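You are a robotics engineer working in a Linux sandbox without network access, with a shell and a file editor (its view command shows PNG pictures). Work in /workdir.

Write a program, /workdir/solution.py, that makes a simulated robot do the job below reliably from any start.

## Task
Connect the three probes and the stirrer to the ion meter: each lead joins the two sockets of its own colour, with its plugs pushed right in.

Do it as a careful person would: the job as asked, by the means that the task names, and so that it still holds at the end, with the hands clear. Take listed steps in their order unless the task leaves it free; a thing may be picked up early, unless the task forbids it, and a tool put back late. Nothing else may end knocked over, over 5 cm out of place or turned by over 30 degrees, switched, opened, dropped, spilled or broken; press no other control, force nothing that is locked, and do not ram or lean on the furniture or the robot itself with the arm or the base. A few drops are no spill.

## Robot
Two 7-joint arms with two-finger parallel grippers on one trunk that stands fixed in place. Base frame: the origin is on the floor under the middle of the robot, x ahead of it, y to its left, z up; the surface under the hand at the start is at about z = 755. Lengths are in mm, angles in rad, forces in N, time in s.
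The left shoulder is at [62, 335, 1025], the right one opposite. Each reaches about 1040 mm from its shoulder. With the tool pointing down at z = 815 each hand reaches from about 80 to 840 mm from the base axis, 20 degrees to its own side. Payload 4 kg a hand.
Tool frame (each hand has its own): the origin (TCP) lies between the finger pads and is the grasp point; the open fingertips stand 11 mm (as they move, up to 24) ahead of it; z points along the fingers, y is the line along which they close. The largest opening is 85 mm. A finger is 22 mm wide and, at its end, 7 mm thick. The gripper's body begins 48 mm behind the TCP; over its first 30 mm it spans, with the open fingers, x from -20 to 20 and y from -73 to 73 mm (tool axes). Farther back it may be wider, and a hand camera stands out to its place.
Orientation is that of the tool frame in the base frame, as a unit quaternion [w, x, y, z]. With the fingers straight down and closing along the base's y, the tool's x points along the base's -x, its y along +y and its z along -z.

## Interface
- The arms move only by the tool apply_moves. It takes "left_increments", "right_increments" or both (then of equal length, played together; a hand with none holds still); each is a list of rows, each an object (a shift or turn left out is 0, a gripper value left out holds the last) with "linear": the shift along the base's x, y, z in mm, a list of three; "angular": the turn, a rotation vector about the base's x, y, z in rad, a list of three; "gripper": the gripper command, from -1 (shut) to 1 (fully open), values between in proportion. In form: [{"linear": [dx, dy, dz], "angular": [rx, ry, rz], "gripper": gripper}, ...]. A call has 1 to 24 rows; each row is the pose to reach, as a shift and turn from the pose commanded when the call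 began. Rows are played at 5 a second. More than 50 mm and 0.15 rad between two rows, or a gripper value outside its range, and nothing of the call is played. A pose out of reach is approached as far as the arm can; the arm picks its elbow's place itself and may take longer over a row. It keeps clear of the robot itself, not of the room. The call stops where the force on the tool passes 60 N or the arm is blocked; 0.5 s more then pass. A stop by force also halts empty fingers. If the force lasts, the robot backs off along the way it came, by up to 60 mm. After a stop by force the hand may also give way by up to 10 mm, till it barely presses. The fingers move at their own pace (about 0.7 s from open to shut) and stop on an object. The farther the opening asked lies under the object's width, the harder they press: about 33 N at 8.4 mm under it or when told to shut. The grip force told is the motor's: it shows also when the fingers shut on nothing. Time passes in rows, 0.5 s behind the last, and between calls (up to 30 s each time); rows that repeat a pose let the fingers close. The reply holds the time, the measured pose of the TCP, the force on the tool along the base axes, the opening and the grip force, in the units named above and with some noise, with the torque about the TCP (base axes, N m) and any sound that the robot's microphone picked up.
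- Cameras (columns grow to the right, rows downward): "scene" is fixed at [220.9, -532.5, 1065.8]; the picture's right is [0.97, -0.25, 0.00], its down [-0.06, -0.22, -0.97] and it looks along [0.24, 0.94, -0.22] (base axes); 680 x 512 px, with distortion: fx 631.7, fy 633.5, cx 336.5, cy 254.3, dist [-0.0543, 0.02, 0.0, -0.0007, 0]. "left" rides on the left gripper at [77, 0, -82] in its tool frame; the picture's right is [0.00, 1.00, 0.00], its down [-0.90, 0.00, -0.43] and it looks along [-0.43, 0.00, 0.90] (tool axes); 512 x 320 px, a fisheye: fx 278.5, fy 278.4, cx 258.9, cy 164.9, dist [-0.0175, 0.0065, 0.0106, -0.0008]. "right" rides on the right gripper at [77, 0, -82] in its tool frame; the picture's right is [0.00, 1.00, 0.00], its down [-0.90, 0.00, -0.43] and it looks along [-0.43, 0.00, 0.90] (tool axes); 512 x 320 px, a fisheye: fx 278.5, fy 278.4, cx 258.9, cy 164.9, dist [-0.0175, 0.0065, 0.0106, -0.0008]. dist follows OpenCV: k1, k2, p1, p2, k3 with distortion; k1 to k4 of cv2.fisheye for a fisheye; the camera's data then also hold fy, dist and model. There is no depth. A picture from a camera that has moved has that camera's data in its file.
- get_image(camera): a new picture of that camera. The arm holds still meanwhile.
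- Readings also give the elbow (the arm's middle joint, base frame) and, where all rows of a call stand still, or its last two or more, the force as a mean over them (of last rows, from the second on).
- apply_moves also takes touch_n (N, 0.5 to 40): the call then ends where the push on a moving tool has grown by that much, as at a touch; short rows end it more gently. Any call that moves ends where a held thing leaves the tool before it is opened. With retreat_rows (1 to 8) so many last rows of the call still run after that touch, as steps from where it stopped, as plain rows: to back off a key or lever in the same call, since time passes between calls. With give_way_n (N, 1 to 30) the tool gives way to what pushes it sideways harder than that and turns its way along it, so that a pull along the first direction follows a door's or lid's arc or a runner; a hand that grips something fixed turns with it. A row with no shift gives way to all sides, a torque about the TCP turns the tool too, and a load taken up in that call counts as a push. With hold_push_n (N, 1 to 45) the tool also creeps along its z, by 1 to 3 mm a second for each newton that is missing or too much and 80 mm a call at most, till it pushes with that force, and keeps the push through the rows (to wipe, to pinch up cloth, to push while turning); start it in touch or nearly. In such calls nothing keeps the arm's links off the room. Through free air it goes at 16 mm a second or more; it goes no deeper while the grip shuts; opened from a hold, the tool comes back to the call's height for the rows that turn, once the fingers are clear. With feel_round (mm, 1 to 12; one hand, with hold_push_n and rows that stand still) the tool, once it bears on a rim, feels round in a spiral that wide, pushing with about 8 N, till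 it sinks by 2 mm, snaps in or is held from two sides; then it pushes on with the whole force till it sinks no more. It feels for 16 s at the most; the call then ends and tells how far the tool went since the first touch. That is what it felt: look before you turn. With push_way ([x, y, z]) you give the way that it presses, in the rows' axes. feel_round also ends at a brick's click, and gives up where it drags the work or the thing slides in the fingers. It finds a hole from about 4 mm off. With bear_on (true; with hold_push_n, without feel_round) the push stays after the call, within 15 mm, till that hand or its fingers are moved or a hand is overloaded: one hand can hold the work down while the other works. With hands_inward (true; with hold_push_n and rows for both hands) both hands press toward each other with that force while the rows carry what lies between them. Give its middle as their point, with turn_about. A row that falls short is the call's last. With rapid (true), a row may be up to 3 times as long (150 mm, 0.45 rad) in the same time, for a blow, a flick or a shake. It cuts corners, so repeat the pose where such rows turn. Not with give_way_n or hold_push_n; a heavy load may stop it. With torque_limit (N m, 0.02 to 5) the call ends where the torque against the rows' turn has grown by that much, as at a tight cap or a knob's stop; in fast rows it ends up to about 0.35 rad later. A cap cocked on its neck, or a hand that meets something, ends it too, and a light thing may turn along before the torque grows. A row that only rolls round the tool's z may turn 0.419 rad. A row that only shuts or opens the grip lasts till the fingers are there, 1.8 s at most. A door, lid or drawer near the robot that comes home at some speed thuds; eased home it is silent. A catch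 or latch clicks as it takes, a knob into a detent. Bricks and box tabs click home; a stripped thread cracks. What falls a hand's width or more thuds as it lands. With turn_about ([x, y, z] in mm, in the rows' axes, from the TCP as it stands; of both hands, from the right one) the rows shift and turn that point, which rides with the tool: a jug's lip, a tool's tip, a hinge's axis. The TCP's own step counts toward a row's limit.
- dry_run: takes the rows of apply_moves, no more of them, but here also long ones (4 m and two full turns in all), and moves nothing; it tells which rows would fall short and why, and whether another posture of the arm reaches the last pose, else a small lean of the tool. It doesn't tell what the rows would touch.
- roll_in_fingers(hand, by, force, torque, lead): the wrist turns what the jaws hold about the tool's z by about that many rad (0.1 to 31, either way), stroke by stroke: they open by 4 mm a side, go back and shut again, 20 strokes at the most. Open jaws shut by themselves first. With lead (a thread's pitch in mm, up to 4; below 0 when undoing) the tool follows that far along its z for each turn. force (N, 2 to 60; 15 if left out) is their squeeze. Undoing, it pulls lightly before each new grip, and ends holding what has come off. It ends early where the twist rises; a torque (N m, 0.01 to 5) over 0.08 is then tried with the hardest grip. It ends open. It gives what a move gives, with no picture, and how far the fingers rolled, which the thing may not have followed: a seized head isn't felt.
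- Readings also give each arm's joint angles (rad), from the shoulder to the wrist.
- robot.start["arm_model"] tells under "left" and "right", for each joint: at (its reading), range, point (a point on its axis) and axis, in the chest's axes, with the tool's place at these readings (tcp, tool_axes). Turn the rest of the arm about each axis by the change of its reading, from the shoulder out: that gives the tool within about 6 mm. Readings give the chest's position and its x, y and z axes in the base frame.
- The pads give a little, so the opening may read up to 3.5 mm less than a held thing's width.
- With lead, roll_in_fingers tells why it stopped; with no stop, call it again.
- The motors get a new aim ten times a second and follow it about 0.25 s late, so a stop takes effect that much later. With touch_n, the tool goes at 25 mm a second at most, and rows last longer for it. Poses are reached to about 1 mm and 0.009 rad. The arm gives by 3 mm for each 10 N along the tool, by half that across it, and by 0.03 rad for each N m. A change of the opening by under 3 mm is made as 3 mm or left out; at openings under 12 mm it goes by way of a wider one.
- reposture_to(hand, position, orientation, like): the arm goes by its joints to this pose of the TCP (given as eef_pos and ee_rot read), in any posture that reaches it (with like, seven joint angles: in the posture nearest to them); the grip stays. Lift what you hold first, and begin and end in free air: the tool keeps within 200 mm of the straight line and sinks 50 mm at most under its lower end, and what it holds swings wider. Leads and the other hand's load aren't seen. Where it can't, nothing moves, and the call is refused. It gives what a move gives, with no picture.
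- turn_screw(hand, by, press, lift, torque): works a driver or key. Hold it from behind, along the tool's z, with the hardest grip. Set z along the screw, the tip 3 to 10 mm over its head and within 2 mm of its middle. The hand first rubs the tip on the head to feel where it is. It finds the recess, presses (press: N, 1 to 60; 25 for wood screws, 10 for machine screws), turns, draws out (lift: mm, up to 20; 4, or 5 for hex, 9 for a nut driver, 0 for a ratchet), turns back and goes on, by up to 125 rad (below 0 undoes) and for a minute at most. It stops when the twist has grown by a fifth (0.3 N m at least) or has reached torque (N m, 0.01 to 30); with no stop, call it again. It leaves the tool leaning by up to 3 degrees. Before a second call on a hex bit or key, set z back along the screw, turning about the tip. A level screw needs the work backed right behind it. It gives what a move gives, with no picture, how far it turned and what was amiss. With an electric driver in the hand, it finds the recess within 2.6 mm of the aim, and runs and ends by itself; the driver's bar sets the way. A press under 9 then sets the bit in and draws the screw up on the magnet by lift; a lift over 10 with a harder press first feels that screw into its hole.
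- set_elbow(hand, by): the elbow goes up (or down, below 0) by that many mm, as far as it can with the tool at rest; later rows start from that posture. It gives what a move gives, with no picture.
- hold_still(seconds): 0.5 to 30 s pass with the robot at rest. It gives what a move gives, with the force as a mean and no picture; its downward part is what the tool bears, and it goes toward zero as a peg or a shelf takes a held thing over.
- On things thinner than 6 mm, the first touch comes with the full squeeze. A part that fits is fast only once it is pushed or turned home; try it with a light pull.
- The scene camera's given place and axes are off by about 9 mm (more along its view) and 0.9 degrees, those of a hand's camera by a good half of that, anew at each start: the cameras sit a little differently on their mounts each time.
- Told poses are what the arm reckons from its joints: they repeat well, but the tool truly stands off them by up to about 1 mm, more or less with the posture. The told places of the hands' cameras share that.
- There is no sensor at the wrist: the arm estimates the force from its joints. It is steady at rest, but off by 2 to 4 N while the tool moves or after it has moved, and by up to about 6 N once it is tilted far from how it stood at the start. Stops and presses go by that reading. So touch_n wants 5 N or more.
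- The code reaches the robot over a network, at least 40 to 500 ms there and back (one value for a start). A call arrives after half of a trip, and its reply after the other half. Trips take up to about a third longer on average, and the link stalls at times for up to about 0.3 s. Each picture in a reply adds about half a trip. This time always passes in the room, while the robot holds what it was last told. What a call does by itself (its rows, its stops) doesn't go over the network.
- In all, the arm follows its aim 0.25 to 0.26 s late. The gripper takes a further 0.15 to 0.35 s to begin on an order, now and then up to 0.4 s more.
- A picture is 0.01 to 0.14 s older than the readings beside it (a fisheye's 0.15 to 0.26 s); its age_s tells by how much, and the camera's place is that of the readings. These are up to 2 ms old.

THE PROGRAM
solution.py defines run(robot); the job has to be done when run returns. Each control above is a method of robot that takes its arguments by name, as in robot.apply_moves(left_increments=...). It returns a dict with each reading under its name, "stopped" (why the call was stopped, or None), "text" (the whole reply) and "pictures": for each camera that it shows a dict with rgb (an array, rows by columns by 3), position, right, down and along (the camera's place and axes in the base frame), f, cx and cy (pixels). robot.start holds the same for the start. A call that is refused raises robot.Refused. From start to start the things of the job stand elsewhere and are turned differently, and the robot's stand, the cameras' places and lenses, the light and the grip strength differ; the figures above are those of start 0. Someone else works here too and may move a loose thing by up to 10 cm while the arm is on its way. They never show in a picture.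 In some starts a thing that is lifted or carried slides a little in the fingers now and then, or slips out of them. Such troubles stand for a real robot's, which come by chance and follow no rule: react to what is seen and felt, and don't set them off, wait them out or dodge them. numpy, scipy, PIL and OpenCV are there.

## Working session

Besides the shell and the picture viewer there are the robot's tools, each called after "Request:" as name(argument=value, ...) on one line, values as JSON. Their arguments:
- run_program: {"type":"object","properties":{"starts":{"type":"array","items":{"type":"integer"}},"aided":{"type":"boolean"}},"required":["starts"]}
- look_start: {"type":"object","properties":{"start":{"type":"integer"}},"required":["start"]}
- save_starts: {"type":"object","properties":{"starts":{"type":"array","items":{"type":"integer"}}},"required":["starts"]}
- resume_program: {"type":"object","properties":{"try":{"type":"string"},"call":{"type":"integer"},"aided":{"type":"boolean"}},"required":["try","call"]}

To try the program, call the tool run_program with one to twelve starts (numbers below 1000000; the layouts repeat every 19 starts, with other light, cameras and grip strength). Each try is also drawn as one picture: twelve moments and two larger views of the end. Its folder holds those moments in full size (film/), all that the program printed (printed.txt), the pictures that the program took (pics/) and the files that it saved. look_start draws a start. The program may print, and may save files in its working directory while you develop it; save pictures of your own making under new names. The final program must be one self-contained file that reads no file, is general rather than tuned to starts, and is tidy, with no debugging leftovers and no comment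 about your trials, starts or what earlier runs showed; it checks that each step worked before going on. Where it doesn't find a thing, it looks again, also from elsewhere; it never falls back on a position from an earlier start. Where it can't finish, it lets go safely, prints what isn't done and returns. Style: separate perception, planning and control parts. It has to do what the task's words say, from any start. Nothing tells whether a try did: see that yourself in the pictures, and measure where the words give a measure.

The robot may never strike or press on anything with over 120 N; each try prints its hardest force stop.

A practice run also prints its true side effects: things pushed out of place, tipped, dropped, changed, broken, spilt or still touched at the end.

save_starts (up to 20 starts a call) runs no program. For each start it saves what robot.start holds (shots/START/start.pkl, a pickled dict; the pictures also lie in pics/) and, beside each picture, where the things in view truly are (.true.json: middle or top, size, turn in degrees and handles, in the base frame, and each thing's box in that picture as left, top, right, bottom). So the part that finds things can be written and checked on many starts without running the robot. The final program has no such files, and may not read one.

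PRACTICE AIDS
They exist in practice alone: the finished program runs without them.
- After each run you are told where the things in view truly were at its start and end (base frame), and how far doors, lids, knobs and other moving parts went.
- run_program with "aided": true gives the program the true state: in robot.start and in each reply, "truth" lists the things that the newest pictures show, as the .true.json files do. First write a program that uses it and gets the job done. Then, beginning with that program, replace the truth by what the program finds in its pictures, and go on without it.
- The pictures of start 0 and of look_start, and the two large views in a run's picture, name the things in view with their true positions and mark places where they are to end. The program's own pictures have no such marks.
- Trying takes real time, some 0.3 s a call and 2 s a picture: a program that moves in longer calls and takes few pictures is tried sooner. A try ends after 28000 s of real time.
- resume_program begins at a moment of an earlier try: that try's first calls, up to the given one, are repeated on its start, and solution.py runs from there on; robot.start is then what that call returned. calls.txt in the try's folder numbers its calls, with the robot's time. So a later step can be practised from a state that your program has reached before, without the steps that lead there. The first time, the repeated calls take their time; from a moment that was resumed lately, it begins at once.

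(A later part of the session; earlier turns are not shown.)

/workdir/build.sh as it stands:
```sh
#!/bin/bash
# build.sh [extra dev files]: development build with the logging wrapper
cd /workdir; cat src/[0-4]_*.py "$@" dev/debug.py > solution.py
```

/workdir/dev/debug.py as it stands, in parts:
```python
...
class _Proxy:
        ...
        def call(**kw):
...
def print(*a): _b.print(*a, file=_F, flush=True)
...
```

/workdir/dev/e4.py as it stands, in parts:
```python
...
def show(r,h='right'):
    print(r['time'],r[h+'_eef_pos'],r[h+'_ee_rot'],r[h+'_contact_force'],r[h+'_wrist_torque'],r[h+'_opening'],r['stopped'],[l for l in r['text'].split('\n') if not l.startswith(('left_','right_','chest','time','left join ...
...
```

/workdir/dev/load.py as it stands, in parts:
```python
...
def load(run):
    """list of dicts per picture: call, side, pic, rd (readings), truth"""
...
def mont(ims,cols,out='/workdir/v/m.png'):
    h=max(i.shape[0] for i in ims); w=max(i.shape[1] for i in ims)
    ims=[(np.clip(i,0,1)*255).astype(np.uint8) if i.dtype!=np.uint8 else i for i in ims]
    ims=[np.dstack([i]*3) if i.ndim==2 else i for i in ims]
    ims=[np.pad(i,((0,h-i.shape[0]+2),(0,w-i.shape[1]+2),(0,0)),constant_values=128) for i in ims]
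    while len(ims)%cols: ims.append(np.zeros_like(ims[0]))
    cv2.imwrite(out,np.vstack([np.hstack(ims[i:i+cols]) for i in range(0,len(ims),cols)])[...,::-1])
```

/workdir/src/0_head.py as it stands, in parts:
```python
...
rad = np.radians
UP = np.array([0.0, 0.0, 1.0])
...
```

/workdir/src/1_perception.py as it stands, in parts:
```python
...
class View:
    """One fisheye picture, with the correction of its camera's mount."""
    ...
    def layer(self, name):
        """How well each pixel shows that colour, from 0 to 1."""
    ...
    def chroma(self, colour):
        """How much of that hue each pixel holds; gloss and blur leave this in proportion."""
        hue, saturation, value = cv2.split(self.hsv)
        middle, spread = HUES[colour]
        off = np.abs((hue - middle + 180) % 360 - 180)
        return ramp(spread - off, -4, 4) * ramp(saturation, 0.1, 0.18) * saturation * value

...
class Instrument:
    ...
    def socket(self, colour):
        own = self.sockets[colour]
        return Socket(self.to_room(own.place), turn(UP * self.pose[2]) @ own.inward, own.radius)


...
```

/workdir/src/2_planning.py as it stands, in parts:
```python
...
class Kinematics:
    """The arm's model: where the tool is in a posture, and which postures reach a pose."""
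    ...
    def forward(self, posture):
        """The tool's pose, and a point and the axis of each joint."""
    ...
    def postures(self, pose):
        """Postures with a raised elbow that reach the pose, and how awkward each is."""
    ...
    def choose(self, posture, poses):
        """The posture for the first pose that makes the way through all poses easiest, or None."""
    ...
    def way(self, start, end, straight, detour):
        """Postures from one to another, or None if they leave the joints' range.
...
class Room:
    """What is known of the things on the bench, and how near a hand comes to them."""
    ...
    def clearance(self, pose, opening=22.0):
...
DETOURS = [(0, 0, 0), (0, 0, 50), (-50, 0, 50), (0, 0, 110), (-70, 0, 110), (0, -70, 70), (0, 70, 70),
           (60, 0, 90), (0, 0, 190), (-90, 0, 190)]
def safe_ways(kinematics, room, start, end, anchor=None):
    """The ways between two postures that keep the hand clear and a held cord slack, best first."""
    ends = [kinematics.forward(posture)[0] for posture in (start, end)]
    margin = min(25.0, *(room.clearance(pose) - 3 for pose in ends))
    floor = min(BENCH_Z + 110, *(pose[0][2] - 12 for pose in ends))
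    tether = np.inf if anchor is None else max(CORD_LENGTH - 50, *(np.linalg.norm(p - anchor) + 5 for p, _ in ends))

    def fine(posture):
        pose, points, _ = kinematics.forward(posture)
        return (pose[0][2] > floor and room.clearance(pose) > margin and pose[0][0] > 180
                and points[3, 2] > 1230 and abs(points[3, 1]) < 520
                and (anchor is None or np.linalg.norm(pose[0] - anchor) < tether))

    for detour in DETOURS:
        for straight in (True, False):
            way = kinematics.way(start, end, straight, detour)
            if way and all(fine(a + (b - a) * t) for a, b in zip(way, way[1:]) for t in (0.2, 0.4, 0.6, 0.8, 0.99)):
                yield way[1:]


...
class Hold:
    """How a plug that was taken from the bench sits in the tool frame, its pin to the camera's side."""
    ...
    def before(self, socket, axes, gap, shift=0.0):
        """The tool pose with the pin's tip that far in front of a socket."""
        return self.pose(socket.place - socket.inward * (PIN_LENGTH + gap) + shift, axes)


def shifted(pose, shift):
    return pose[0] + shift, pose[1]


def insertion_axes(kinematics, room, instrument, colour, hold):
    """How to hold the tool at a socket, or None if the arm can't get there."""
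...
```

```bash
cd /workdir; ls runs; ls runs/013_start3; cat runs/013_start3/calls.txt | tail -30
```

```text
002_start17
003_start0
004_start0
005_start0
006_start0
007_start0
008_start0
009_start0
009_start17
010_start0
010_start1
010_start10
011_start10
012_start1
012_start10
012_start14
012_start17
012_start3
012_start8
013_start3
calls.txt
debug.txt
film
film.png
log.pkl
pics
printed.txt
solution.py
55 128.0 s reposture_to
56 130.9 s reposture_to
57 132.0 s apply_moves
58 132.5 s get_image
59 137.5 s reposture_to
60 138.7 s apply_moves
61 139.1 s get_image
62 141.4 s reposture_to
63 143.6 s reposture_to
64 144.7 s apply_moves
65 145.2 s get_image
66 148.1 s reposture_to
67 150.1 s reposture_to
68 152.6 s apply_moves
69 153.1 s get_image
70 155.4 s reposture_to
71 157.4 s apply_moves
72 158.5 s apply_moves
73 159.0 s get_image
74 161.0 s apply_moves
75 162.3 s apply_moves
76 163.7 s apply_moves
77 165.0 s apply_moves
78 166.4 s apply_moves
79 168.7 s apply_moves
80 169.9 s apply_moves
81 172.0 s apply_moves
82 173.2 s apply_moves
83 174.9 s apply_moves
84 175.3 s get_image
```

```bash
cd /workdir && cat > dev/t7.py <<'E'
exec(open('/workdir/dev/load.py').read())
pics,log=load('013_start3')
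start=log[0][2]; rd=[r for n,k,r in log if 'time' in r][-1]
K=Kinematics(start,'right'); room=Room()
room.meter.pose=np.array([586.7,98.5,rad(-23)]); room.stand.pose=np.array([579.6,310.4,0]); room.neighbour.pose=np.array([530,-83,0.]); room.left=-83+755
hold=Hold(); s=room.meter.socket('blue'); axes=insertion_axes(K,room,room.meter,'blue',hold)
pose=shifted(hold.before(s,axes,55),UP*55)
q=np.array(rd['right_joint angles']); print(np.round(q,2), pose[0])
np.set_printoptions(precision=2)
P,c=K.postures(pose); print(P,c)
g=K.choose(q,[pose,hold.before(s,axes,0)]); print('goal',g)
print('clear',room.clearance(pose))
for d in DETOURS:
  for st in (True,False):
    w=K.way(q,g,st,d)
    if w is None: print(d,st,None); continue
    vals=[]
    for a,b in zip(w,w[1:]):
        for t in (0.2,0.4,0.6,0.8,0.99):
            p,pts,_=K.forward(a+(b-a)*t); vals.append((p[0][2],room.clearance(p),p[0][0],pts[3,2],abs(pts[3,1])))
    v=np.array(vals); print(d,st,len(w),v.min(0),v[:,4].max())
E
python3 dev/t7.py
```

```text
[ 1.1  0.9  0.3  1.3  0.1  1.3 -2.5] [532.  196.7 864.4]
[[ 1.18  1.12  0.53  0.74 -0.05  1.24 -1.34]
 [-1.96 -1.12 -2.61  0.74 -0.05  1.24 -1.34]
 [ 1.14  1.1   0.38  0.74  0.1   1.25 -1.4 ]
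 [-2.   -1.1  -2.76  0.74  0.1   1.25 -1.4 ]
 [ 1.1   1.09  0.23  0.74  0.24  1.26 -1.46]
 [ 1.05  1.08  0.08  0.74  0.38  1.27 -1.52]
 [ 1.05  1.08  0.08  0.74 -2.76 -1.27  1.62]
 [ 1.    1.08 -0.08  0.74  0.52  1.3  -1.57]
 [ 1.    1.08 -0.08  0.74 -2.62 -1.3   1.57]
 [ 0.95  1.09 -0.23  0.74  0.66  1.33 -1.62]
 [ 0.95  1.09 -0.23  0.74 -2.48 -1.33  1.52]
 [ 0.91  1.1  -0.38  0.74  0.79  1.37 -1.66]
 [ 0.91  1.1  -0.38  0.74 -2.35 -1.37  1.48]
 [-2.23 -1.1   2.76  0.74  0.79  1.37 -1.66]
 [-2.23 -1.1   2.76  0.74 -2.35 -1.37  1.48]
 [ 0.87  1.12 -0.53  0.74  0.92  1.41 -1.7 ]
 [ 0.87  1.12 -0.53  0.74 -2.22 -1.41  1.44]
 [-2.28 -1.12  2.61  0.74  0.92  1.41 -1.7 ]
 [-2.28 -1.12  2.61  0.74 -2.22 -1.41  1.44]] [1.28 2.59 0.82 2.6  0.54 0.42 1.94 0.48 1.58 0.71 1.4  1.11 1.4  3.03 3.32 1.68 1.68 3.24 3.24]
goal [ 1.05  1.08  0.08  0.74  0.38  1.27 -1.52]
clear 45.387898207734594
(0, 0, 0) True 3 [ 838.13   46.16  395.45 1222.86   11.13] 35.558300321083834
(0, 0, 0) False 3 [ 836.51   46.07  396.29 1222.78   11.1 ] 34.551346054517126
(0, 0, 50) True 3 [ 847.16   46.5   395.59 1223.05   11.23] 38.353321416340464
(0, 0, 50) False 3 [ 845.52   46.41  396.38 1222.97   11.2 ] 37.12212374111493
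(-50, 0, 50) True 4 [ 847.17   46.4   380.97 1223.13   11.16] 46.98064409064631
(-50, 0, 50) False 4 [ 845.63   46.31  381.69 1223.06   11.13] 42.84610887330331
(0, 0, 110) True 4 [ 856.9    46.56  390.96 1223.03   11.26] 55.354570465220434
(0, 0, 110) False 4 [ 855.4    46.47  391.6  1222.95   11.23] 51.6723598472654
(-70, 0, 110) True 4 [ 857.97   46.82  365.41 1223.38   11.23] 64.38950064366168
(-70, 0, 110) False 4 [ 856.41   46.73  368.92 1223.31   11.2 ] 60.16976688083878
(0, -70, 70) True 4 [ 851.12   46.68  389.88 1223.49   11.54] 84.97910923826845
(0, -70, 70) False 4 [ 849.5    46.59  390.52 1223.42   11.5 ] 80.63024425833987
(0, 70, 70) True 4 [ 849.54   45.85  393.67 1190.32    0.87] 31.522812248193304
(0, 70, 70) False 4 [ 848.17   45.75  394.48 1176.68    0.1 ] 30.738838276806973
(60, 0, 90) True 4 [ 852.73   46.18  402.13 1222.58   11.21] 45.45382128226231
(60, 0, 90) False 4 [ 851.29   46.09  402.81 1222.49   11.17] 42.251354104972506
(0, 0, 190) True 5 [ 865.96   46.67  390.05 1222.93   11.25] 68.44403109551229
(0, 0, 190) False 5 [ 865.89   46.59  390.52 1222.86   11.22] 65.65617614878812
(-90, 0, 190) True 5 [ 866.02   47.03  342.45 1223.44   11.25] 82.95425124484808
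(-90, 0, 190) False 5 [ 865.94   46.96  345.49 1223.38   11.23] 79.68883475955005
```

View /workdir/runs/013_start3/film.png

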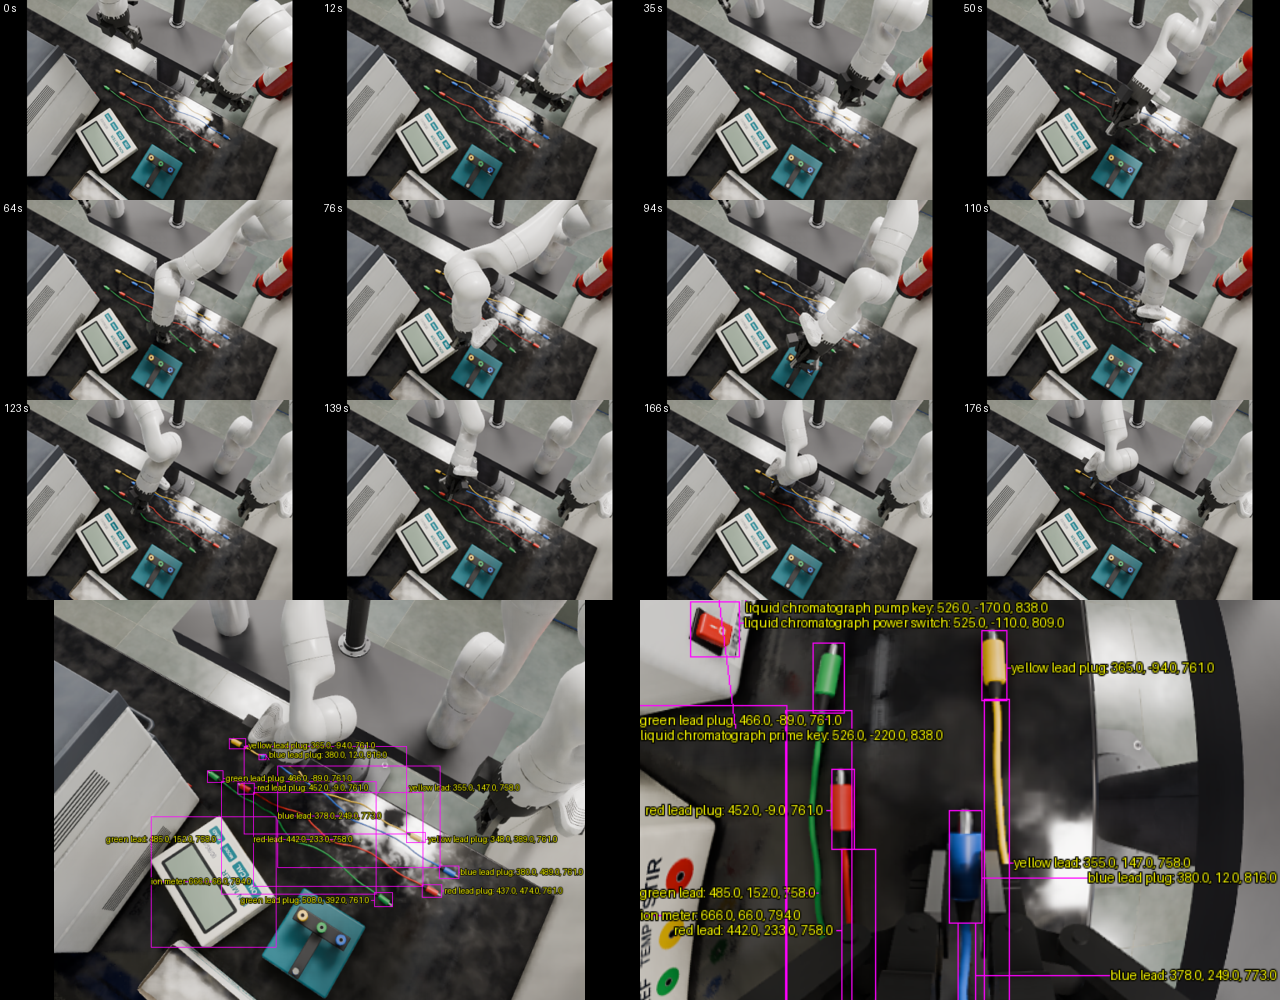

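```bash
cd /workdir && python3 - <<'E'
import re
p='src/2_planning.py'; s=open(p).read()
s=s.replace("""    ends = [kinematics.forward(posture)[0] for posture in (start, end)]
""","""    ends = [kinematics.forward(posture)[0] for posture in (start, end)]
    low_elbow = min(1230.0, *(kinematics.forward(posture)[1][3, 2] - 40 for posture in (start, end)))
""")
s=s.replace("points[3, 2] > 1230","points[3, 2] > low_elbow")
open(p,'w').write(s)
E
./build.sh
```

```text
(no output)
```

Request:
run_program(starts=[3,0], aided=true)

```text
start 3: the program ran to its end; ended at 558 s after 318 calls; force stops 0; side effects: im red lead b is still touched; picture: runs/014_start3/film.png
truly, at the start (base frame, mm): yellow lead middle [355.0, 147.0, 758.0]; yellow lead plug middle [365.0, -94.0, 761.0], turned 2.0 degrees; yellow lead plug middle [348.0, 389.0, 761.0], turned 2.0 degrees; blue lead middle [377.0, 254.0, 758.0]; blue lead plug middle [378.0, 12.0, 761.0], turned 0.0 degrees; blue lead plug middle [380.0, 495.0, 761.0], turned 0.0 degrees; red lead middle [442.0, 233.0, 758.0]; red lead plug middle [452.0, -9.0, 761.0], turned 2.0 degrees; red lead plug middle [437.0, 474.0, 761.0], turned 2.0 degrees; green lead middle [485.0, 152.0, 758.0]; green lead plug middle [466.0, -89.0, 761.0], turned -5.0 degrees; green lead plug middle [508.0, 392.0, 761.0], turned -5.0 degrees; autosampler drawer middle [603.0, -202.0, 959.0], slid to 0.0 (shut 0.0, open 150.0); liquid chromatograph power switch middle [525.0, -110.0, 809.0], turned to 24.0 degrees (shut 0.0, open 24.0); liquid chromatograph pump key middle [526.0, -170.0, 838.0], slid to -0.0 (shut 0.0, open 3.0); liquid chromatograph prime key middle [526.0, -220.0, 838.0], slid to -0.0 (shut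 0.0, open 3.0)
truly, at the end (base frame, mm): yellow lead middle [392.0, 220.0, 764.0]; yellow lead plug middle [569.0, 80.0, 789.0], turned -22.0 degrees; yellow lead plug middle [352.0, 421.0, 761.0], turned -25.0 degrees; blue lead middle [431.0, 299.0, 765.0]; blue lead plug middle [603.0, 165.0, 789.0], turned -63.0 degrees; blue lead plug middle [383.0, 513.0, 761.0], turned -5.0 degrees; red lead middle [462.0, 191.0, 769.0]; red lead plug middle [552.0, 37.0, 789.0], turned -5.0 degrees; red lead plug middle [572.0, 270.0, 788.0], turned 171.0 degrees; green lead middle [480.0, 234.0, 764.0]; green lead plug middle [586.0, 123.0, 789.0], turned -101.0 degrees; green lead plug middle [527.0, 442.0, 761.0], turned -12.0 degrees; probe stand middle [665.0, 310.0, 837.0], turned -89.0 degrees; ion meter middle [669.0, 65.0, 794.0], turned -112.0 degrees; autosampler drawer middle [603.0, -202.0, 959.0], slid to 0.0 (shut 0.0, open 150.0); tissue box middle [870.0, 180.0, 791.0], turned -95.0 degrees
truly, parts that move: autosampler drawer slides from 0 (shut) to 150 (open) mm: 0 at the start, 0 to 0 on the way, 0 at the end; liquid chromatograph power switch turns from 0 (shut) to 24 (open) degrees: 24 at the start, 24 to 24 on the way, 24 at the end; liquid chromatograph pump key slides from 0 (shut) to 3 (open) mm: -0 at the start, -0 to -0 on the way, -0 at the end; liquid chromatograph prime key slides from 0 (shut) to 3 (open) mm: -0 at the start, -0 to -0 on the way, -0 at the end; liquid chromatograph stop key slides from 0 (shut) to 3 (open) mm: -0 at the start, -0 to -0 on the way, -0 at the end; liquid chromatograph inject key slides from 0 (shut) to 3 (open) mm: -0 at the start, -0 to -0 on the way, -0 at the end

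start 0: the program ran to its end; ended at 153 s after 82 calls; force stops 0; side effects: im blue lead a is still touched; picture: runs/014_start0/film.png
truly, at the start (base frame, mm): yellow lead middle [411.0, 228.0, 758.0]; yellow lead plug middle [406.0, -14.0, 761.0], turned -1.0 degrees; yellow lead plug middle [421.0, 470.0, 761.0], turned -2.0 degrees; blue lead middle [462.0, 272.0, 758.0]; blue lead plug middle [455.0, 30.0, 761.0], turned -2.0 degrees; blue lead plug middle [473.0, 513.0, 761.0], turned -2.0 degrees; red lead middle [526.0, 190.0, 759.0]; red lead plug middle [527.0, -49.0, 761.0], turned 2.0 degrees; red lead plug middle [533.0, 428.0, 761.0], turned -9.0 degrees; green lead middle [506.0, 245.0, 758.0]; green lead plug middle [510.0, 6.0, 761.0], turned 10.0 degrees; green lead plug middle [520.0, 486.0, 761.0], turned -2.0 degrees; autosampler drawer middle [653.0, -152.0, 959.0], slid to 0.0 (shut 0.0, open 150.0); liquid chromatograph pump key middle [576.0, -120.0, 838.0], slid to -0.0 (shut 0.0, open 3.0); liquid chromatograph power switch middle [575.0, -60.0, 809.0], turned to 24.0 degrees (shut 0.0, open 24.0); liquid chromatograph prime key middle [576.0, -170.0, 838.0], slid to -0.0 (shut 0.0, open 3.0)
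truly, at the end (base frame, mm): yellow lead middle [411.0, 228.0, 758.0]; yellow lead plug middle [406.0, -14.0, 761.0], turned -1.0 degrees; yellow lead plug middle [421.0, 470.0, 761.0], turned -2.0 degrees; blue lead middle [461.0, 267.0, 774.0]; blue lead plug middle [455.0, 31.0, 817.0], turned 175.0 degrees; blue lead plug middle [472.0, 508.0, 761.0], turned -1.0 degrees; red lead middle [526.0, 190.0, 759.0]; red lead plug middle [527.0, -49.0, 761.0], turned 2.0 degrees; red lead plug middle [533.0, 428.0, 761.0], turned -9.0 degrees; green lead middle [506.0, 245.0, 758.0]; green lead plug middle [510.0, 6.0, 761.0], turned 10.0 degrees; green lead plug middle [520.0, 486.0, 761.0], turned -2.0 degrees; liquid chromatograph power switch middle [575.0, -60.0, 809.0], turned to 24.0 degrees (shut 0.0, open 24.0); liquid chromatograph pump key middle [576.0, -120.0, 838.0], slid to -0.0 (shut 0.0, open 3.0); column cabinet drawer middle [522.0, -2.0, 636.0], slid to 0.0 (shut 0.0, open 360.0); liquid chromatograph prime key middle [576.0, -170.0, 838.0], slid to -0.0 (shut 0.0, open 3.0)
truly, parts that move: autosampler drawer slides from 0 (shut) to 150 (open) mm: 0 at the start, 0 to 0 on the way, 0 at the end; liquid chromatograph pump key slides from 0 (shut) to 3 (open) mm: -0 at the start, -0 to -0 on the way, -0 at the end; liquid chromatograph power switch turns from 0 (shut) to 24 (open) degrees: 24 at the start, 24 to 24 on the way, 24 at the end; liquid chromatograph prime key slides from 0 (shut) to 3 (open) mm: -0 at the start, -0 to -0 on the way, -0 at the end; liquid chromatograph stop key slides from 0 (shut) to 3 (open) mm: -0 at the start, -0 to -0 on the way, -0 at the end; liquid chromatograph inject key slides from 0 (shut) to 3 (open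) mm: -0 at the start, -0 to -0 on the way, -0 at the end; column cabinet drawer slides from 0 (shut) to 360 (open) mm: 0 at the start, 0 to 0 on the way, 0 at the end
```

```bash
cd /workdir && cat runs/014_start3/debug.txt; echo ------; cat runs/014_start0/debug.txt
```

```text
[4] right ion meter [590.  98.] -24 0.95
[4] right chromatograph [530. -83.] 0 1.0
[13] left probe stand [581. 305.] 0 0.98
[45] left 7 views, mount [-0.3 -4.5 -5.5] [-0.1  0.4 -0.1] [579.6 310.6] -0.4
[69] right 5 views, mount [-0.7 -1.  -9.6] [-0.1  0.1 -0.2] [587.   98.7] -22.8
[73]    blue [376.8  11.9 761. ] -92 cost 0.2
[73]    green [464.6 -90.2 761. ] -94 cost 4.0
[73]    yellow [364.4 -95.4 761. ] -85 cost 0.0
[73]    red [450.8  -8.9 761. ] -89 cost 0.2
[77] pick blue [377.4  11.8 761. ] -89 tilt/skew/off [25.  0.] 2.5 cost 0.2 T [378.0, 12.0, 761.0] 0.0 90
[86]    height -0.2 slide [ 0.5  0.4 -0.2] opening 12.0 grip 26.3 F [-0.7  0.5  0.5] [0.2 0.  0.3]
[88]    held: back 25.0 side -0.4 width 13.50 opening 12.0 T(ax,side,top) [ 0.3  0.2 -0.1] tilt 90
[92]    held: back 24.8 side 0.2 width 13.50 opening 12.0 T(ax,side,top) [ 1.2 -0.6  0.8] tilt 90
[92]    saw [] moved [0. 0. 0.] yaw -22.8 [ 1.1  1.1  0.1  0.7  0.3  1.3 -1.5]
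[94]    held: back 24.8 side 0.1 width 13.50 opening 12.0 T(ax,side,top) [ 1.5 -0.9  0.5] tilt 90
[94]    saw ['blue'] moved [0.2 0.2 0. ] yaw -22.8 [ 1.   1.1  0.1  0.8  0.3  1.2 -1.5]
[99]    feel 0 0 depth 3.3 F -0.1 True  T(ax,side,top) [ 1.1 -0.2  0.9] tilt 88
[100]    push 14 depth 4.7 F [-13.8   7.7  -4.8]  T(ax,side,top) [ 0.7 -0.5  0.5] tilt 88
[101]    push 18 depth 9.2 F [-16.9   7.5  -4. ] heard: snap T(ax,side,top) [ 1.5 -0.5  0.7] tilt 88
[104]    eased: depth 9.3 F [-5.6  2.2 -0.7]
[108]    after T depth 10.7 [-11.    5.5   0. ] tilt 89
[112]    green [464.5 -90.  761. ] -95 cost 4.0
[112]    yellow [365.3 -96.  761. ] -88 cost 0.0
[112]    red [450.5  -8.9 761. ] -87 cost 0.2
[116] pick yellow [365.  -94.2 761. ] -88 tilt/skew/off [25.  0.] 0.0 cost 0.0 T [365.0, -94.0, 761.0] 2.0 90
[122]    height -0.0 slide [ 0.  -0.5 -0. ] opening 12.0 grip 26.0 F [ 0.5 -0.1 -1.2] [-0.2  0.2  0.2]
[124]    held: back 24.5 side -0.4 width 13.50 opening 12.0 T(ax,side,top) [ 0.4 -0.8  0.2] tilt 90
[128]    held: back 24.8 side 0.5 width 13.50 opening 12.0 T(ax,side,top) [ 1.4 -1.3 -0.1] tilt 90
[128]    saw [] moved [0. 0. 0.] yaw -22.8 [ 1.1  0.8  0.1  1.3  0.4  1.  -1.6]
[130]    held: back 24.8 side 0.1 width 13.50 opening 12.0 T(ax,side,top) [ 0.8 -0.5  0.4] tilt 90
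[130]    saw ['yellow'] moved [-0.4  0.2  0. ] yaw -22.9 [ 1.   0.9  0.1  1.3  0.4  0.9 -1.6]
[133]    feel 0 0 depth 3.2 F 0.3 True  T(ax,side,top) [ 1.1 -1.   0.1] tilt 89
[134]    push 14 depth 4.9 F [-14.4   5.8  -4.1]  T(ax,side,top) [ 1.6 -0.5  0.9] tilt 89
[135]    push 18 depth 9.3 F [-18.5   7.9  -4.4] heard: snap T(ax,side,top) [ 1.6 -0.2  0.3] tilt 89
[138]    eased: depth 9.4 F [-6.2  3.7 -1.7]
[142]    after T depth 11.0 [-10.9   5.1   0. ] tilt 90
[146]    green [464.4 -90.4 761. ] -96 cost 4.0
[146]    red [450.7  -9.2 761. ] -87 cost 0.2
[150] pick red [451.3  -9.3 761. ] -88 tilt/skew/off [25.  0.] 0.0 cost 0.0 T [452.0, -9.0, 761.0] 2.0 90
[159]    height -0.2 slide [ 0.2  0.4 -0.2] opening 12.0 grip 25.7 F [ 1.3 -0.7  1.6] [0.3 0.1 0.3]
[161]    held: back 24.3 side -0.1 width 13.50 opening 12.0 T(ax,side,top) [ 0.9 -0.5 -0.2] tilt 90
[165]    held: back 24.3 side 0.4 width 13.25 opening 12.0 T(ax,side,top) [ 1.4 -1.4  0.7] tilt 90
[165]    saw [] moved [0. 0. 0.] yaw -22.9 [ 0.9  0.8 -0.1  1.4  0.6  1.  -1.8]
[167]    held: back 24.3 side 0.0 width 13.50 opening 12.0 T(ax,side,top) [ 1.2 -0.5  0.5] tilt 90
[167]    saw ['red'] moved [-0.3 -0.   0. ] yaw -22.9 [ 0.9  0.8 -0.   1.5  0.6  0.8 -1.8]
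[170]    feel 0 0 depth 1.6 F -2.4 True  T(ax,side,top) [ 1.8 -0.8  0.4] tilt 90
[172]    feel 0 2 depth 2.5 F -0.3 True  T(ax,side,top) [ 1.2 -0.   1.1] tilt 93
[177]    feel 0 -2 depth 0.5 F 2.1 True  T(ax,side,top) [ 1.  -0.1  0.3] tilt 90
[181]    feel 2 0 depth 2.5 F 1.4 True  T(ax,side,top) [ 1.2 -0.5  0.5] tilt 88
[184]    feel -2 0 depth 0.9 F 0.1 True  T(ax,side,top) [ 0.7 -0.5 -0.5] tilt 88
[189]    feel 0 4 depth 0.5 F -0.6 True  T(ax,side,top) [ 1.5 -0.6  0.4] tilt 88
[194]    feel 0 -4 depth 0.4 F -0.1 True  T(ax,side,top) [ 0.7 -0.9  0.2] tilt 88
[198]    feel 2 2 depth 1.1 F -0.4 True  T(ax,side,top) [ 0.8 -0.3  0.5] tilt 88
[201]    feel -2 -2 depth 0.6 F -0.3 True  T(ax,side,top) [1.1 0.2 0.5] tilt 88
[206]    feel -2 2 depth 0.4 F -0.5 True  T(ax,side,top) [ 1.3 -0.1 -0.1] tilt 89
[209]    feel 2 -2 depth 3.5 F 0.6 True  T(ax,side,top) [ 1.6 -0.6  0.2] tilt 86
[210]    push 14 depth 5.2 F [-14.9   4.5  -4. ]  T(ax,side,top) [ 0.8 -0.3 -0.1] tilt 85
[211]    push 18 depth 5.5 F [-17.6   5.5  -4.5]  T(ax,side,top) [ 0.4 -0.2 -0. ] tilt 85
[212]    push 22 depth 6.3 F [-22.    5.6  -4.5]  T(ax,side,top) [ 0.6 -0.5  0.5] tilt 86
[213]    push 26 depth 15.1 F [-23.2   5.4  -2. ] heard: snap T(ax,side,top) [-0.2 -0.8  0.7] tilt 90
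[216]    eased: depth 15.3 F [-6.8  0.5  2.4]
[220]    after T depth 14.9 [-7.8  2.5  0. ] tilt 91
[224]    green [464.8 -90.6 761. ] -96 cost 4.0
[228] pick green [464.6 -90.  761. ] -94 tilt/skew/off [38.  0.] -2.5 cost 3.9 T [466.0, -89.0, 761.0] -5.0 90
[237]    height -0.3 slide [ 0.2  0.5 -0.3] opening 12.0 grip 26.4 F [ 0.5 -1.   1. ] [0.  0.1 0.3]
[239]    held: back 15.5 side -0.5 width 10.75 opening 12.0 T(ax,side,top) [-0.2  0.1 -0.6] tilt 90
[239] lay down at [434.2 -60.  781. ]
[251]    green [432.2 -68.6 761. ] -93 cost 0.0
[255] pick green [432.4 -68.  761. ] -94 tilt/skew/off [25.  0.] 0.0 cost 0.0 T [433.0, -68.0, 761.0] -4.0 90
[264]    height -0.2 slide [ 0.1 -0.1 -0.2] opening 12.0 grip 25.6 F [ 0.4 -0.5  0.3] [ 0.1 -0.1  0.3]
[266]    held: back 24.5 side -0.1 width 13.50 opening 12.0 T(ax,side,top) [ 0.5 -0.6 -0.2] tilt 90
[270]    held: back 24.0 side 0.4 width 13.25 opening 12.0 T(ax,side,top) [ 0.9 -1.1 -0. ] tilt 90
[270]    saw [] moved [0. 0. 0.] yaw -22.9 [ 1.1  0.9  0.1  1.   0.4  1.1 -1.6]
[272]    held: back 24.0 side 0.2 width 13.50 opening 12.0 T(ax,side,top) [ 1.  -0.7  0.6] tilt 90
[272]    saw [] moved [0. 0. 0.] yaw -22.9 [ 1.   1.   0.1  1.   0.4  1.  -1.6]
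[272]    NOT SEEN
[277]    feel 0 0 depth 6.0 F 1.4 True  T(ax,side,top) [ 1.3 -0.8  0.1] tilt 90
[278]    push 14 depth 8.1 F [-14.9   9.9  -4.8]  T(ax,side,top) [ 1.5 -0.6  0.2] tilt 89
[279]    push 18 depth 11.8 F [-18.1  10.5  -5.5] heard: snap T(ax,side,top) [ 0.8 -1.   0.6] tilt 89
[282]    eased: depth 11.9 F [-5.8  5.9 -3. ]
[286]    after T depth 12.7 [-9.6  3.8  0. ] tilt 90
[294]    red [437.5 469.  761. ] 94 cost 0.0
[299] pick red [437.6 469.  761. ] 94 tilt/skew/off [25.  0.] 0.0 cost 0.0 T [438.0, 469.0, 761.0] 3.0 90
[306]    height -0.3 slide [ 0.7 -0.7 -0.3] opening 12.0 grip 25.6 F [1.4 0.4 0.5] [-0.3  0.2  0.3]
[308]    held: back 25.2 side 0.6 width 13.00 opening 12.0 T(ax,side,top) [ 0.7 -0.4 -0.1] tilt 90
[312]    held: back 24.3 side -1.1 width 13.25 opening 12.0 T(ax,side,top) [0.8 0.8 0. ] tilt 90
[312]    saw [] moved [0. 0. 0.] yaw -0.4 [ 0.3  0.4  0.2  2.3  0.1  0.1 -0.2]
[314]    held: back 4.5 side 0.6 width 6.75 opening 12.0 T(ax,side,top) [20.5 -1.   0.3] tilt 90
[314]    saw ['red'] moved [ 0.2 -0.3  0. ] yaw -0.4 [ 0.3  0.5  0.2  2.3  0.1 -0.1 -0.2]
# 316 heard: snap
[318] SETBACK the left hand falls short of its aim
Traceback (most recent call last):
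  File "solution.py", line 1160, in run
    try: _run(_P)
         ~~~~^^^^
  File "solution.py", line 1111, in run
    Job(robot).run()
    ~~~~~~~~~~~~~~^^
  File "solution.py", line 1101, in run
    self.connect(arm, instrument, colours if instrument is room.meter else colours[:1])
    ~~~~~~~~~~~~^^^^^^^^^^^^^^^^^^^^^^^^^^^^^^^^^^^^^^^^^^^^^^^^^^^^^^^^^^^^^^^^^^^^^^^
  File "solution.py", line 1090, in connect
    self.insert(arm, instrument, colour, hold, axes)
    ~~~~~~~~~~~^^^^^^^^^^^^^^^^^^^^^^^^^^^^^^^^^^^^^
  File "solution.py", line 1051, in insert
    arm.settle(hold.before(socket, axes, 4, shift))
    ~~~~~~~~~~^^^^^^^^^^^^^^^^^^^^^^^^^^^^^^^^^^^^^
  File "solution.py", line 796, in settle
    raise Setback(f"the {self.side} hand falls short of its aim")
<run_path>.Setback: the left hand falls short of its aim

------
[4] right ion meter [620. 155.] -15 0.95
[4] right chromatograph [569. -41.] 0 1.0
[11] left probe stand [590. 392.] 6 0.99
[43] left 7 views, mount [-3.5 -1.7  1.9] [-0.2  0.1  0.1] [585.9 388.1] 7.3
[63] right 4 views, mount [6.9 6.3 3.1] [ 0.1 -0.2  0.3] [628.7 160.6] -12.4
[67]    blue [455.1  30.2 761. ] -92 cost 0.0
[67]    green [510.    5.5 761. ] -84 cost 0.2
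[67]    yellow [405.9 -14.2 761. ] -92 cost 0.0
[67]    red [526.8 -50.6 761. ] -93 cost 4.0
[71] pick blue [455.5  30.  761. ] -90 tilt/skew/off [25.  0.] 0.0 cost 0.0 T [455.0, 30.0, 761.0] -2.0 90
[80]    height 0.1 slide [-0.2 -0.3  0.1] opening 12.0 grip 32.6 F [ 0.8 -1.6  0.8] [0.1 0.  0.2]
[82]    held: back 24.0 side -0.2 width 13.25 opening 12.0 T(ax,side,top) [ 0.4  0.6 -0.1] tilt 90
[82] SETBACK the blue socket of the ion meter is out of reach
Traceback (most recent call last):
  File "solution.py", line 1160, in run
    try: _run(_P)
         ~~~~^^^^
  File "solution.py", line 1111, in run
    Job(robot).run()
    ~~~~~~~~~~~~~~^^
  File "solution.py", line 1101, in run
    self.connect(arm, instrument, colours if instrument is room.meter else colours[:1])
    ~~~~~~~~~~~~^^^^^^^^^^^^^^^^^^^^^^^^^^^^^^^^^^^^^^^^^^^^^^^^^^^^^^^^^^^^^^^^^^^^^^^
  File "solution.py", line 1089, in connect
    axes = self.aim(arm, instrument, colour, hold)
  File "solution.py", line 1021, in aim
    raise Setback(f"the {colour} socket of the {instrument.name} is out of reach")
<run_path>.Setback: the blue socket of the ion meter is out of reach
```

```bash
cd /workdir && cat > dev/show.py <<'E'
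# show.py run call call ... : montage of the pictures taken at these calls
import sys
exec(open('/workdir/dev/load.py').read())
pics,log=load(sys.argv[1]); want=[int(a) for a in sys.argv[2:]]
ims=[]
for w in want:
    p=min(pics,key=lambda p:abs(p['call']-w)); im=p['pic']['rgb'].copy(); cv2.putText(im,str(p['call']),(4,16),0,0.55,(255,0,255),2); ims.append(im)
mont(ims,min(3,len(ims)))
E
python3 dev/show.py 014_start3 88 92 94 270 272 286 308 312 314; ls -la --time-style=full-iso runs/014_start3 | head -12
```

```text
total 3100
drwxr-xr-x  4 agent agent    4096 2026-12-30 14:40:12.966482498 +0000 .
drwxr-xr-x 24 agent agent    4096 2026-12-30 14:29:56.026456476 +0000 ..
-rw-r--r--  1 agent agent    7460 1970-01-01 00:00:00.000000000 +0000 calls.txt
-rw-r--r--  1 agent agent    7997 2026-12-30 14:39:40.642481134 +0000 debug.txt
drwxr-xr-x  2 agent agent    4096 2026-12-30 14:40:12.942482497 +0000 film
-rw-r--r--  1 agent agent 1570718 1970-01-01 00:00:00.000000000 +0000 film.png
-rw-r--r--  1 agent agent 1508169 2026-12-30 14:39:40.650481135 +0000 log.pkl
drwxr-xr-x  2 agent agent    4096 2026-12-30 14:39:28.583134580 +0000 pics
-rw-r--r--  1 agent agent       0 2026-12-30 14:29:55.263254990 +0000 printed.txt
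-rw-r--r--  1 agent agent   54407 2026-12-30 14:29:54.979639137 +0000 solution.py
```

View /workdir/v/m.png

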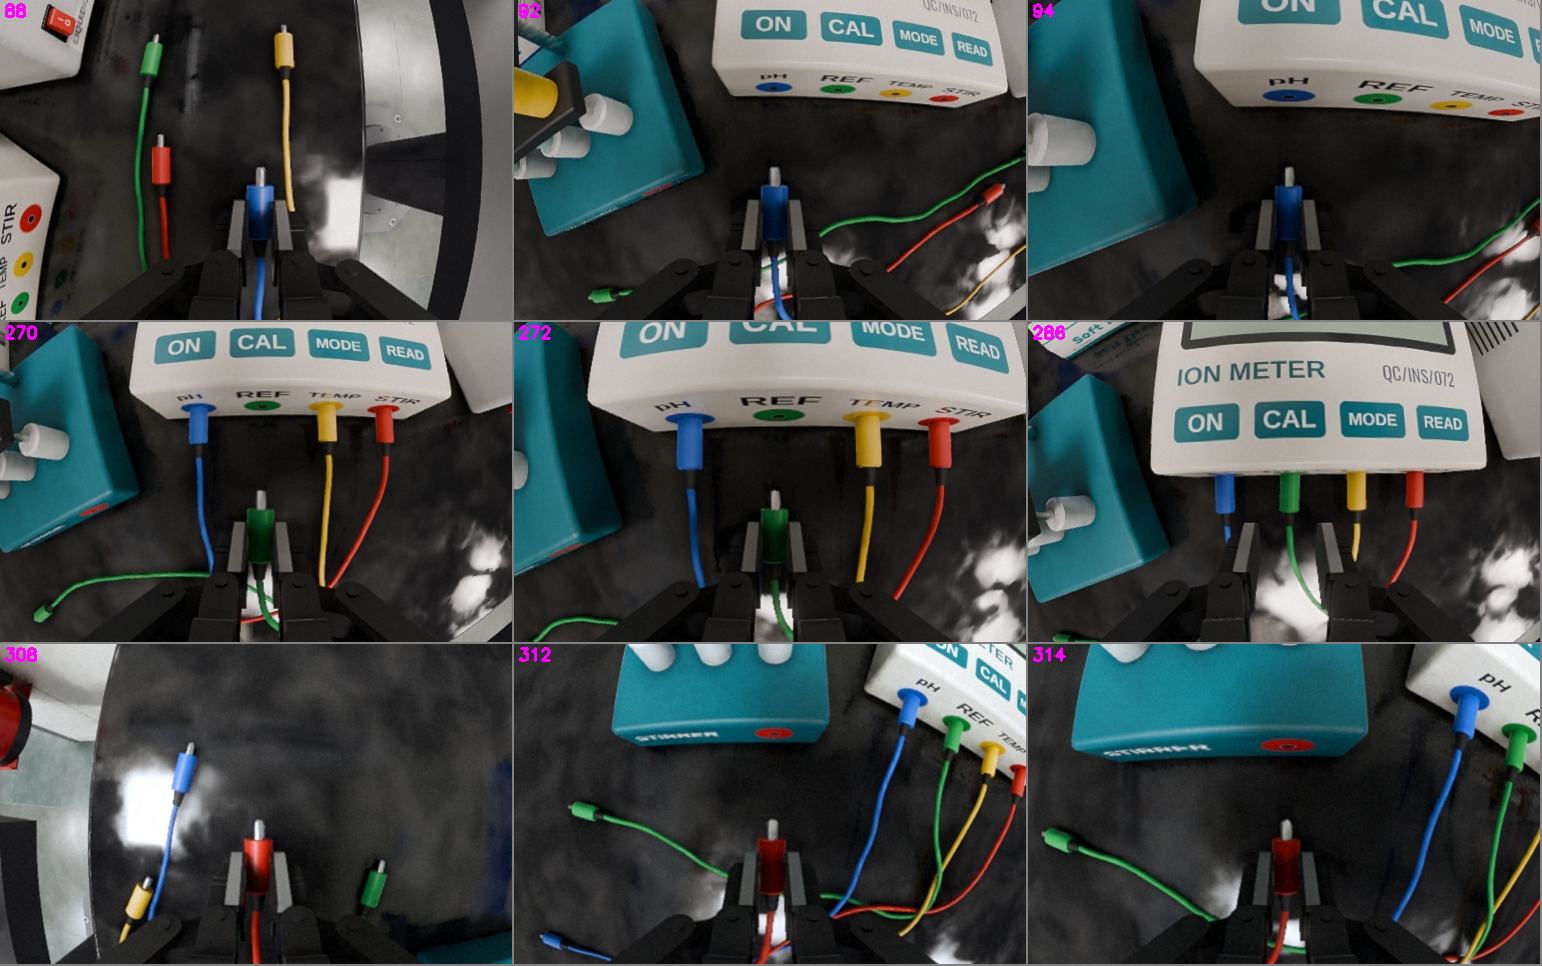

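```bash
cd /workdir
cat > dev/t8.py <<'E'
exec(open('/workdir/dev/load.py').read())
np.set_printoptions(precision=2)
pics,log=load('014_start3')
K=Kinematics(log[0][2],'right')
for n,(name,kw,rep) in enumerate(log):
    if 'hold_push_n' in kw:
        q=np.array(rep['right_joint angles']); (p,ax),pts,sp=K.forward(q)
        J=np.cross(sp,p-pts).T
        u=np.array(kw['push_way']); F=np.array(rep['right_contact_force'])
        B=np.array([u,np.cross(UP,u),UP])
        out=[]
        for kq in ([2000]*4+[500]*3,[2000]*4+[2000]*3,[2000]*4+[1000]*3):
            C=J@np.diag(1/np.array(kq,float)/1000)@J.T
            f=-np.linalg.solve(C,u); out.append((B@f/(f@u)*(F@u)))
        print(n,B@F,rep['right_wrist_torque'],*out,B@C@u)
p=[p for p in pics if p['call']==314][0]; v=View(p['pic'],np.zeros(6))
a=v.chroma('red')[160:260,225:295]; b=v.hsv[160:260,225:295]
mont([cv2.resize(x,None,fx=5,fy=5,interpolation=0) for x in (v.rgb[160:260,225:295],a*2,b[...,1],v.layer('red')[160:260,225:295])],4)
E
python3 dev/t8.py; python3 - <<'E'
import json,glob
for s in range(19):
    got={}
    for f in glob.glob(f'/workdir/shots/{s}/pics/*.true.json'):
        d=json.load(open(f)); d=d if isinstance(d,list) else d.get('things',d)
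        for t in d:
            if t['name'] in('ion meter','probe stand','liquid chromatograph power switch'): got[t['name'][-6:]]=([round(x) for x in t['centre'][:2]],t.get('yaw'))
    print(s,got)
E
```

```text
100 [-13.81  -7.66   4.8 ] [0.0, 0.2, -0.28] [-13.81  -7.32   7.37] [-13.81 -13.45   8.29] [-13.81 -10.39   7.58] [ 0.4  -0.11  0.09]
101 [-16.93  -7.46   4.  ] [-0.03, 0.02, -0.26] [-16.93  -9.     9.05] [-16.93 -16.53  10.18] [-16.93 -12.77   9.31] [ 0.4  -0.11  0.09]
134 [-14.36  -5.84   4.1 ] [-0.28, 0.41, -0.13] [-14.36  -6.67   8.65] [-14.36 -11.2    9.47] [-14.36  -9.05   8.88] [ 0.35 -0.1   0.08]
135 [-18.48  -7.91   4.4 ] [-0.34, 0.35, -0.15] [-18.48  -8.57  11.14] [-18.48 -14.42  12.2 ] [-18.48 -11.65  11.44] [ 0.35 -0.1   0.08]
210 [-14.94  -4.47   4.  ] [0.29, 0.21, -0.15] [-14.94  -6.54   9.32] [-14.94 -10.53  10.05] [-14.94  -8.65   9.51] [ 0.32 -0.1   0.08]
211 [-17.65  -5.51   4.5 ] [0.36, 0.21, -0.12] [-17.65  -7.78  11.01] [-17.65 -12.49  11.87] [-17.65 -10.27  11.23] [ 0.32 -0.1   0.08]
212 [-21.95  -5.6    4.5 ] [0.35, 0.36, -0.09] [-21.95  -9.64  13.69] [-21.95 -15.53  14.78] [-21.95 -12.76  13.98] [ 0.32 -0.1   0.08]
213 [-23.24  -5.38   2.  ] [-0.01, 0.68, -0.1] [-23.24 -10.17  14.54] [-23.24 -16.44  15.72] [-23.24 -13.49  14.87] [ 0.32 -0.1   0.08]
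278 [-14.92  -9.9    4.8 ] [-0.15, 0.47, -0.27] [-14.92  -7.35   8.51] [-14.92 -12.95   9.42] [-14.92 -10.24   8.74] [ 0.38 -0.11  0.09]
279 [-18.05 -10.46   5.5 ] [-0.07, 0.5, -0.18] [-18.05  -8.93  10.29] [-18.05 -15.73  11.38] [-18.05 -12.44  10.56] [ 0.38 -0.11  0.09]
0 {'switch': ([575, -60], None)}
1 {'switch': ([475, -160], None)}
2 {'switch': ([525, -160], None)}
3 {'switch': ([525, -110], None)}
4 {'switch': ([475, -110], None)}
5 {'switch': ([575, -110], None)}
6 {'switch': ([575, -60], None)}
7 {'switch': ([525, -110], None)}
8 {'switch': ([475, -60], None)}
9 {'switch': ([525, -160], None), ' stand': ([641, 332], -78.0)}
10 {'switch': ([625, -160], None)}
11 {'switch': ([575, -110], None)}
12 {' stand': ([624, 315], -90.0), 'switch': ([525, -160], None)}
13 {' stand': ([677, 338], -91.0), 'switch': ([525, -160], None)}
14 {'switch': ([575, -160], None)}
15 {'switch': ([625, -160], None)}
16 {'switch': ([525, -160], None)}
17 {'switch': ([475, -110], None), ' meter': ([584, 114], -97.0)}
18 {'switch': ([525, -160], None), ' stand': ([656, 251], -87.0)}
```

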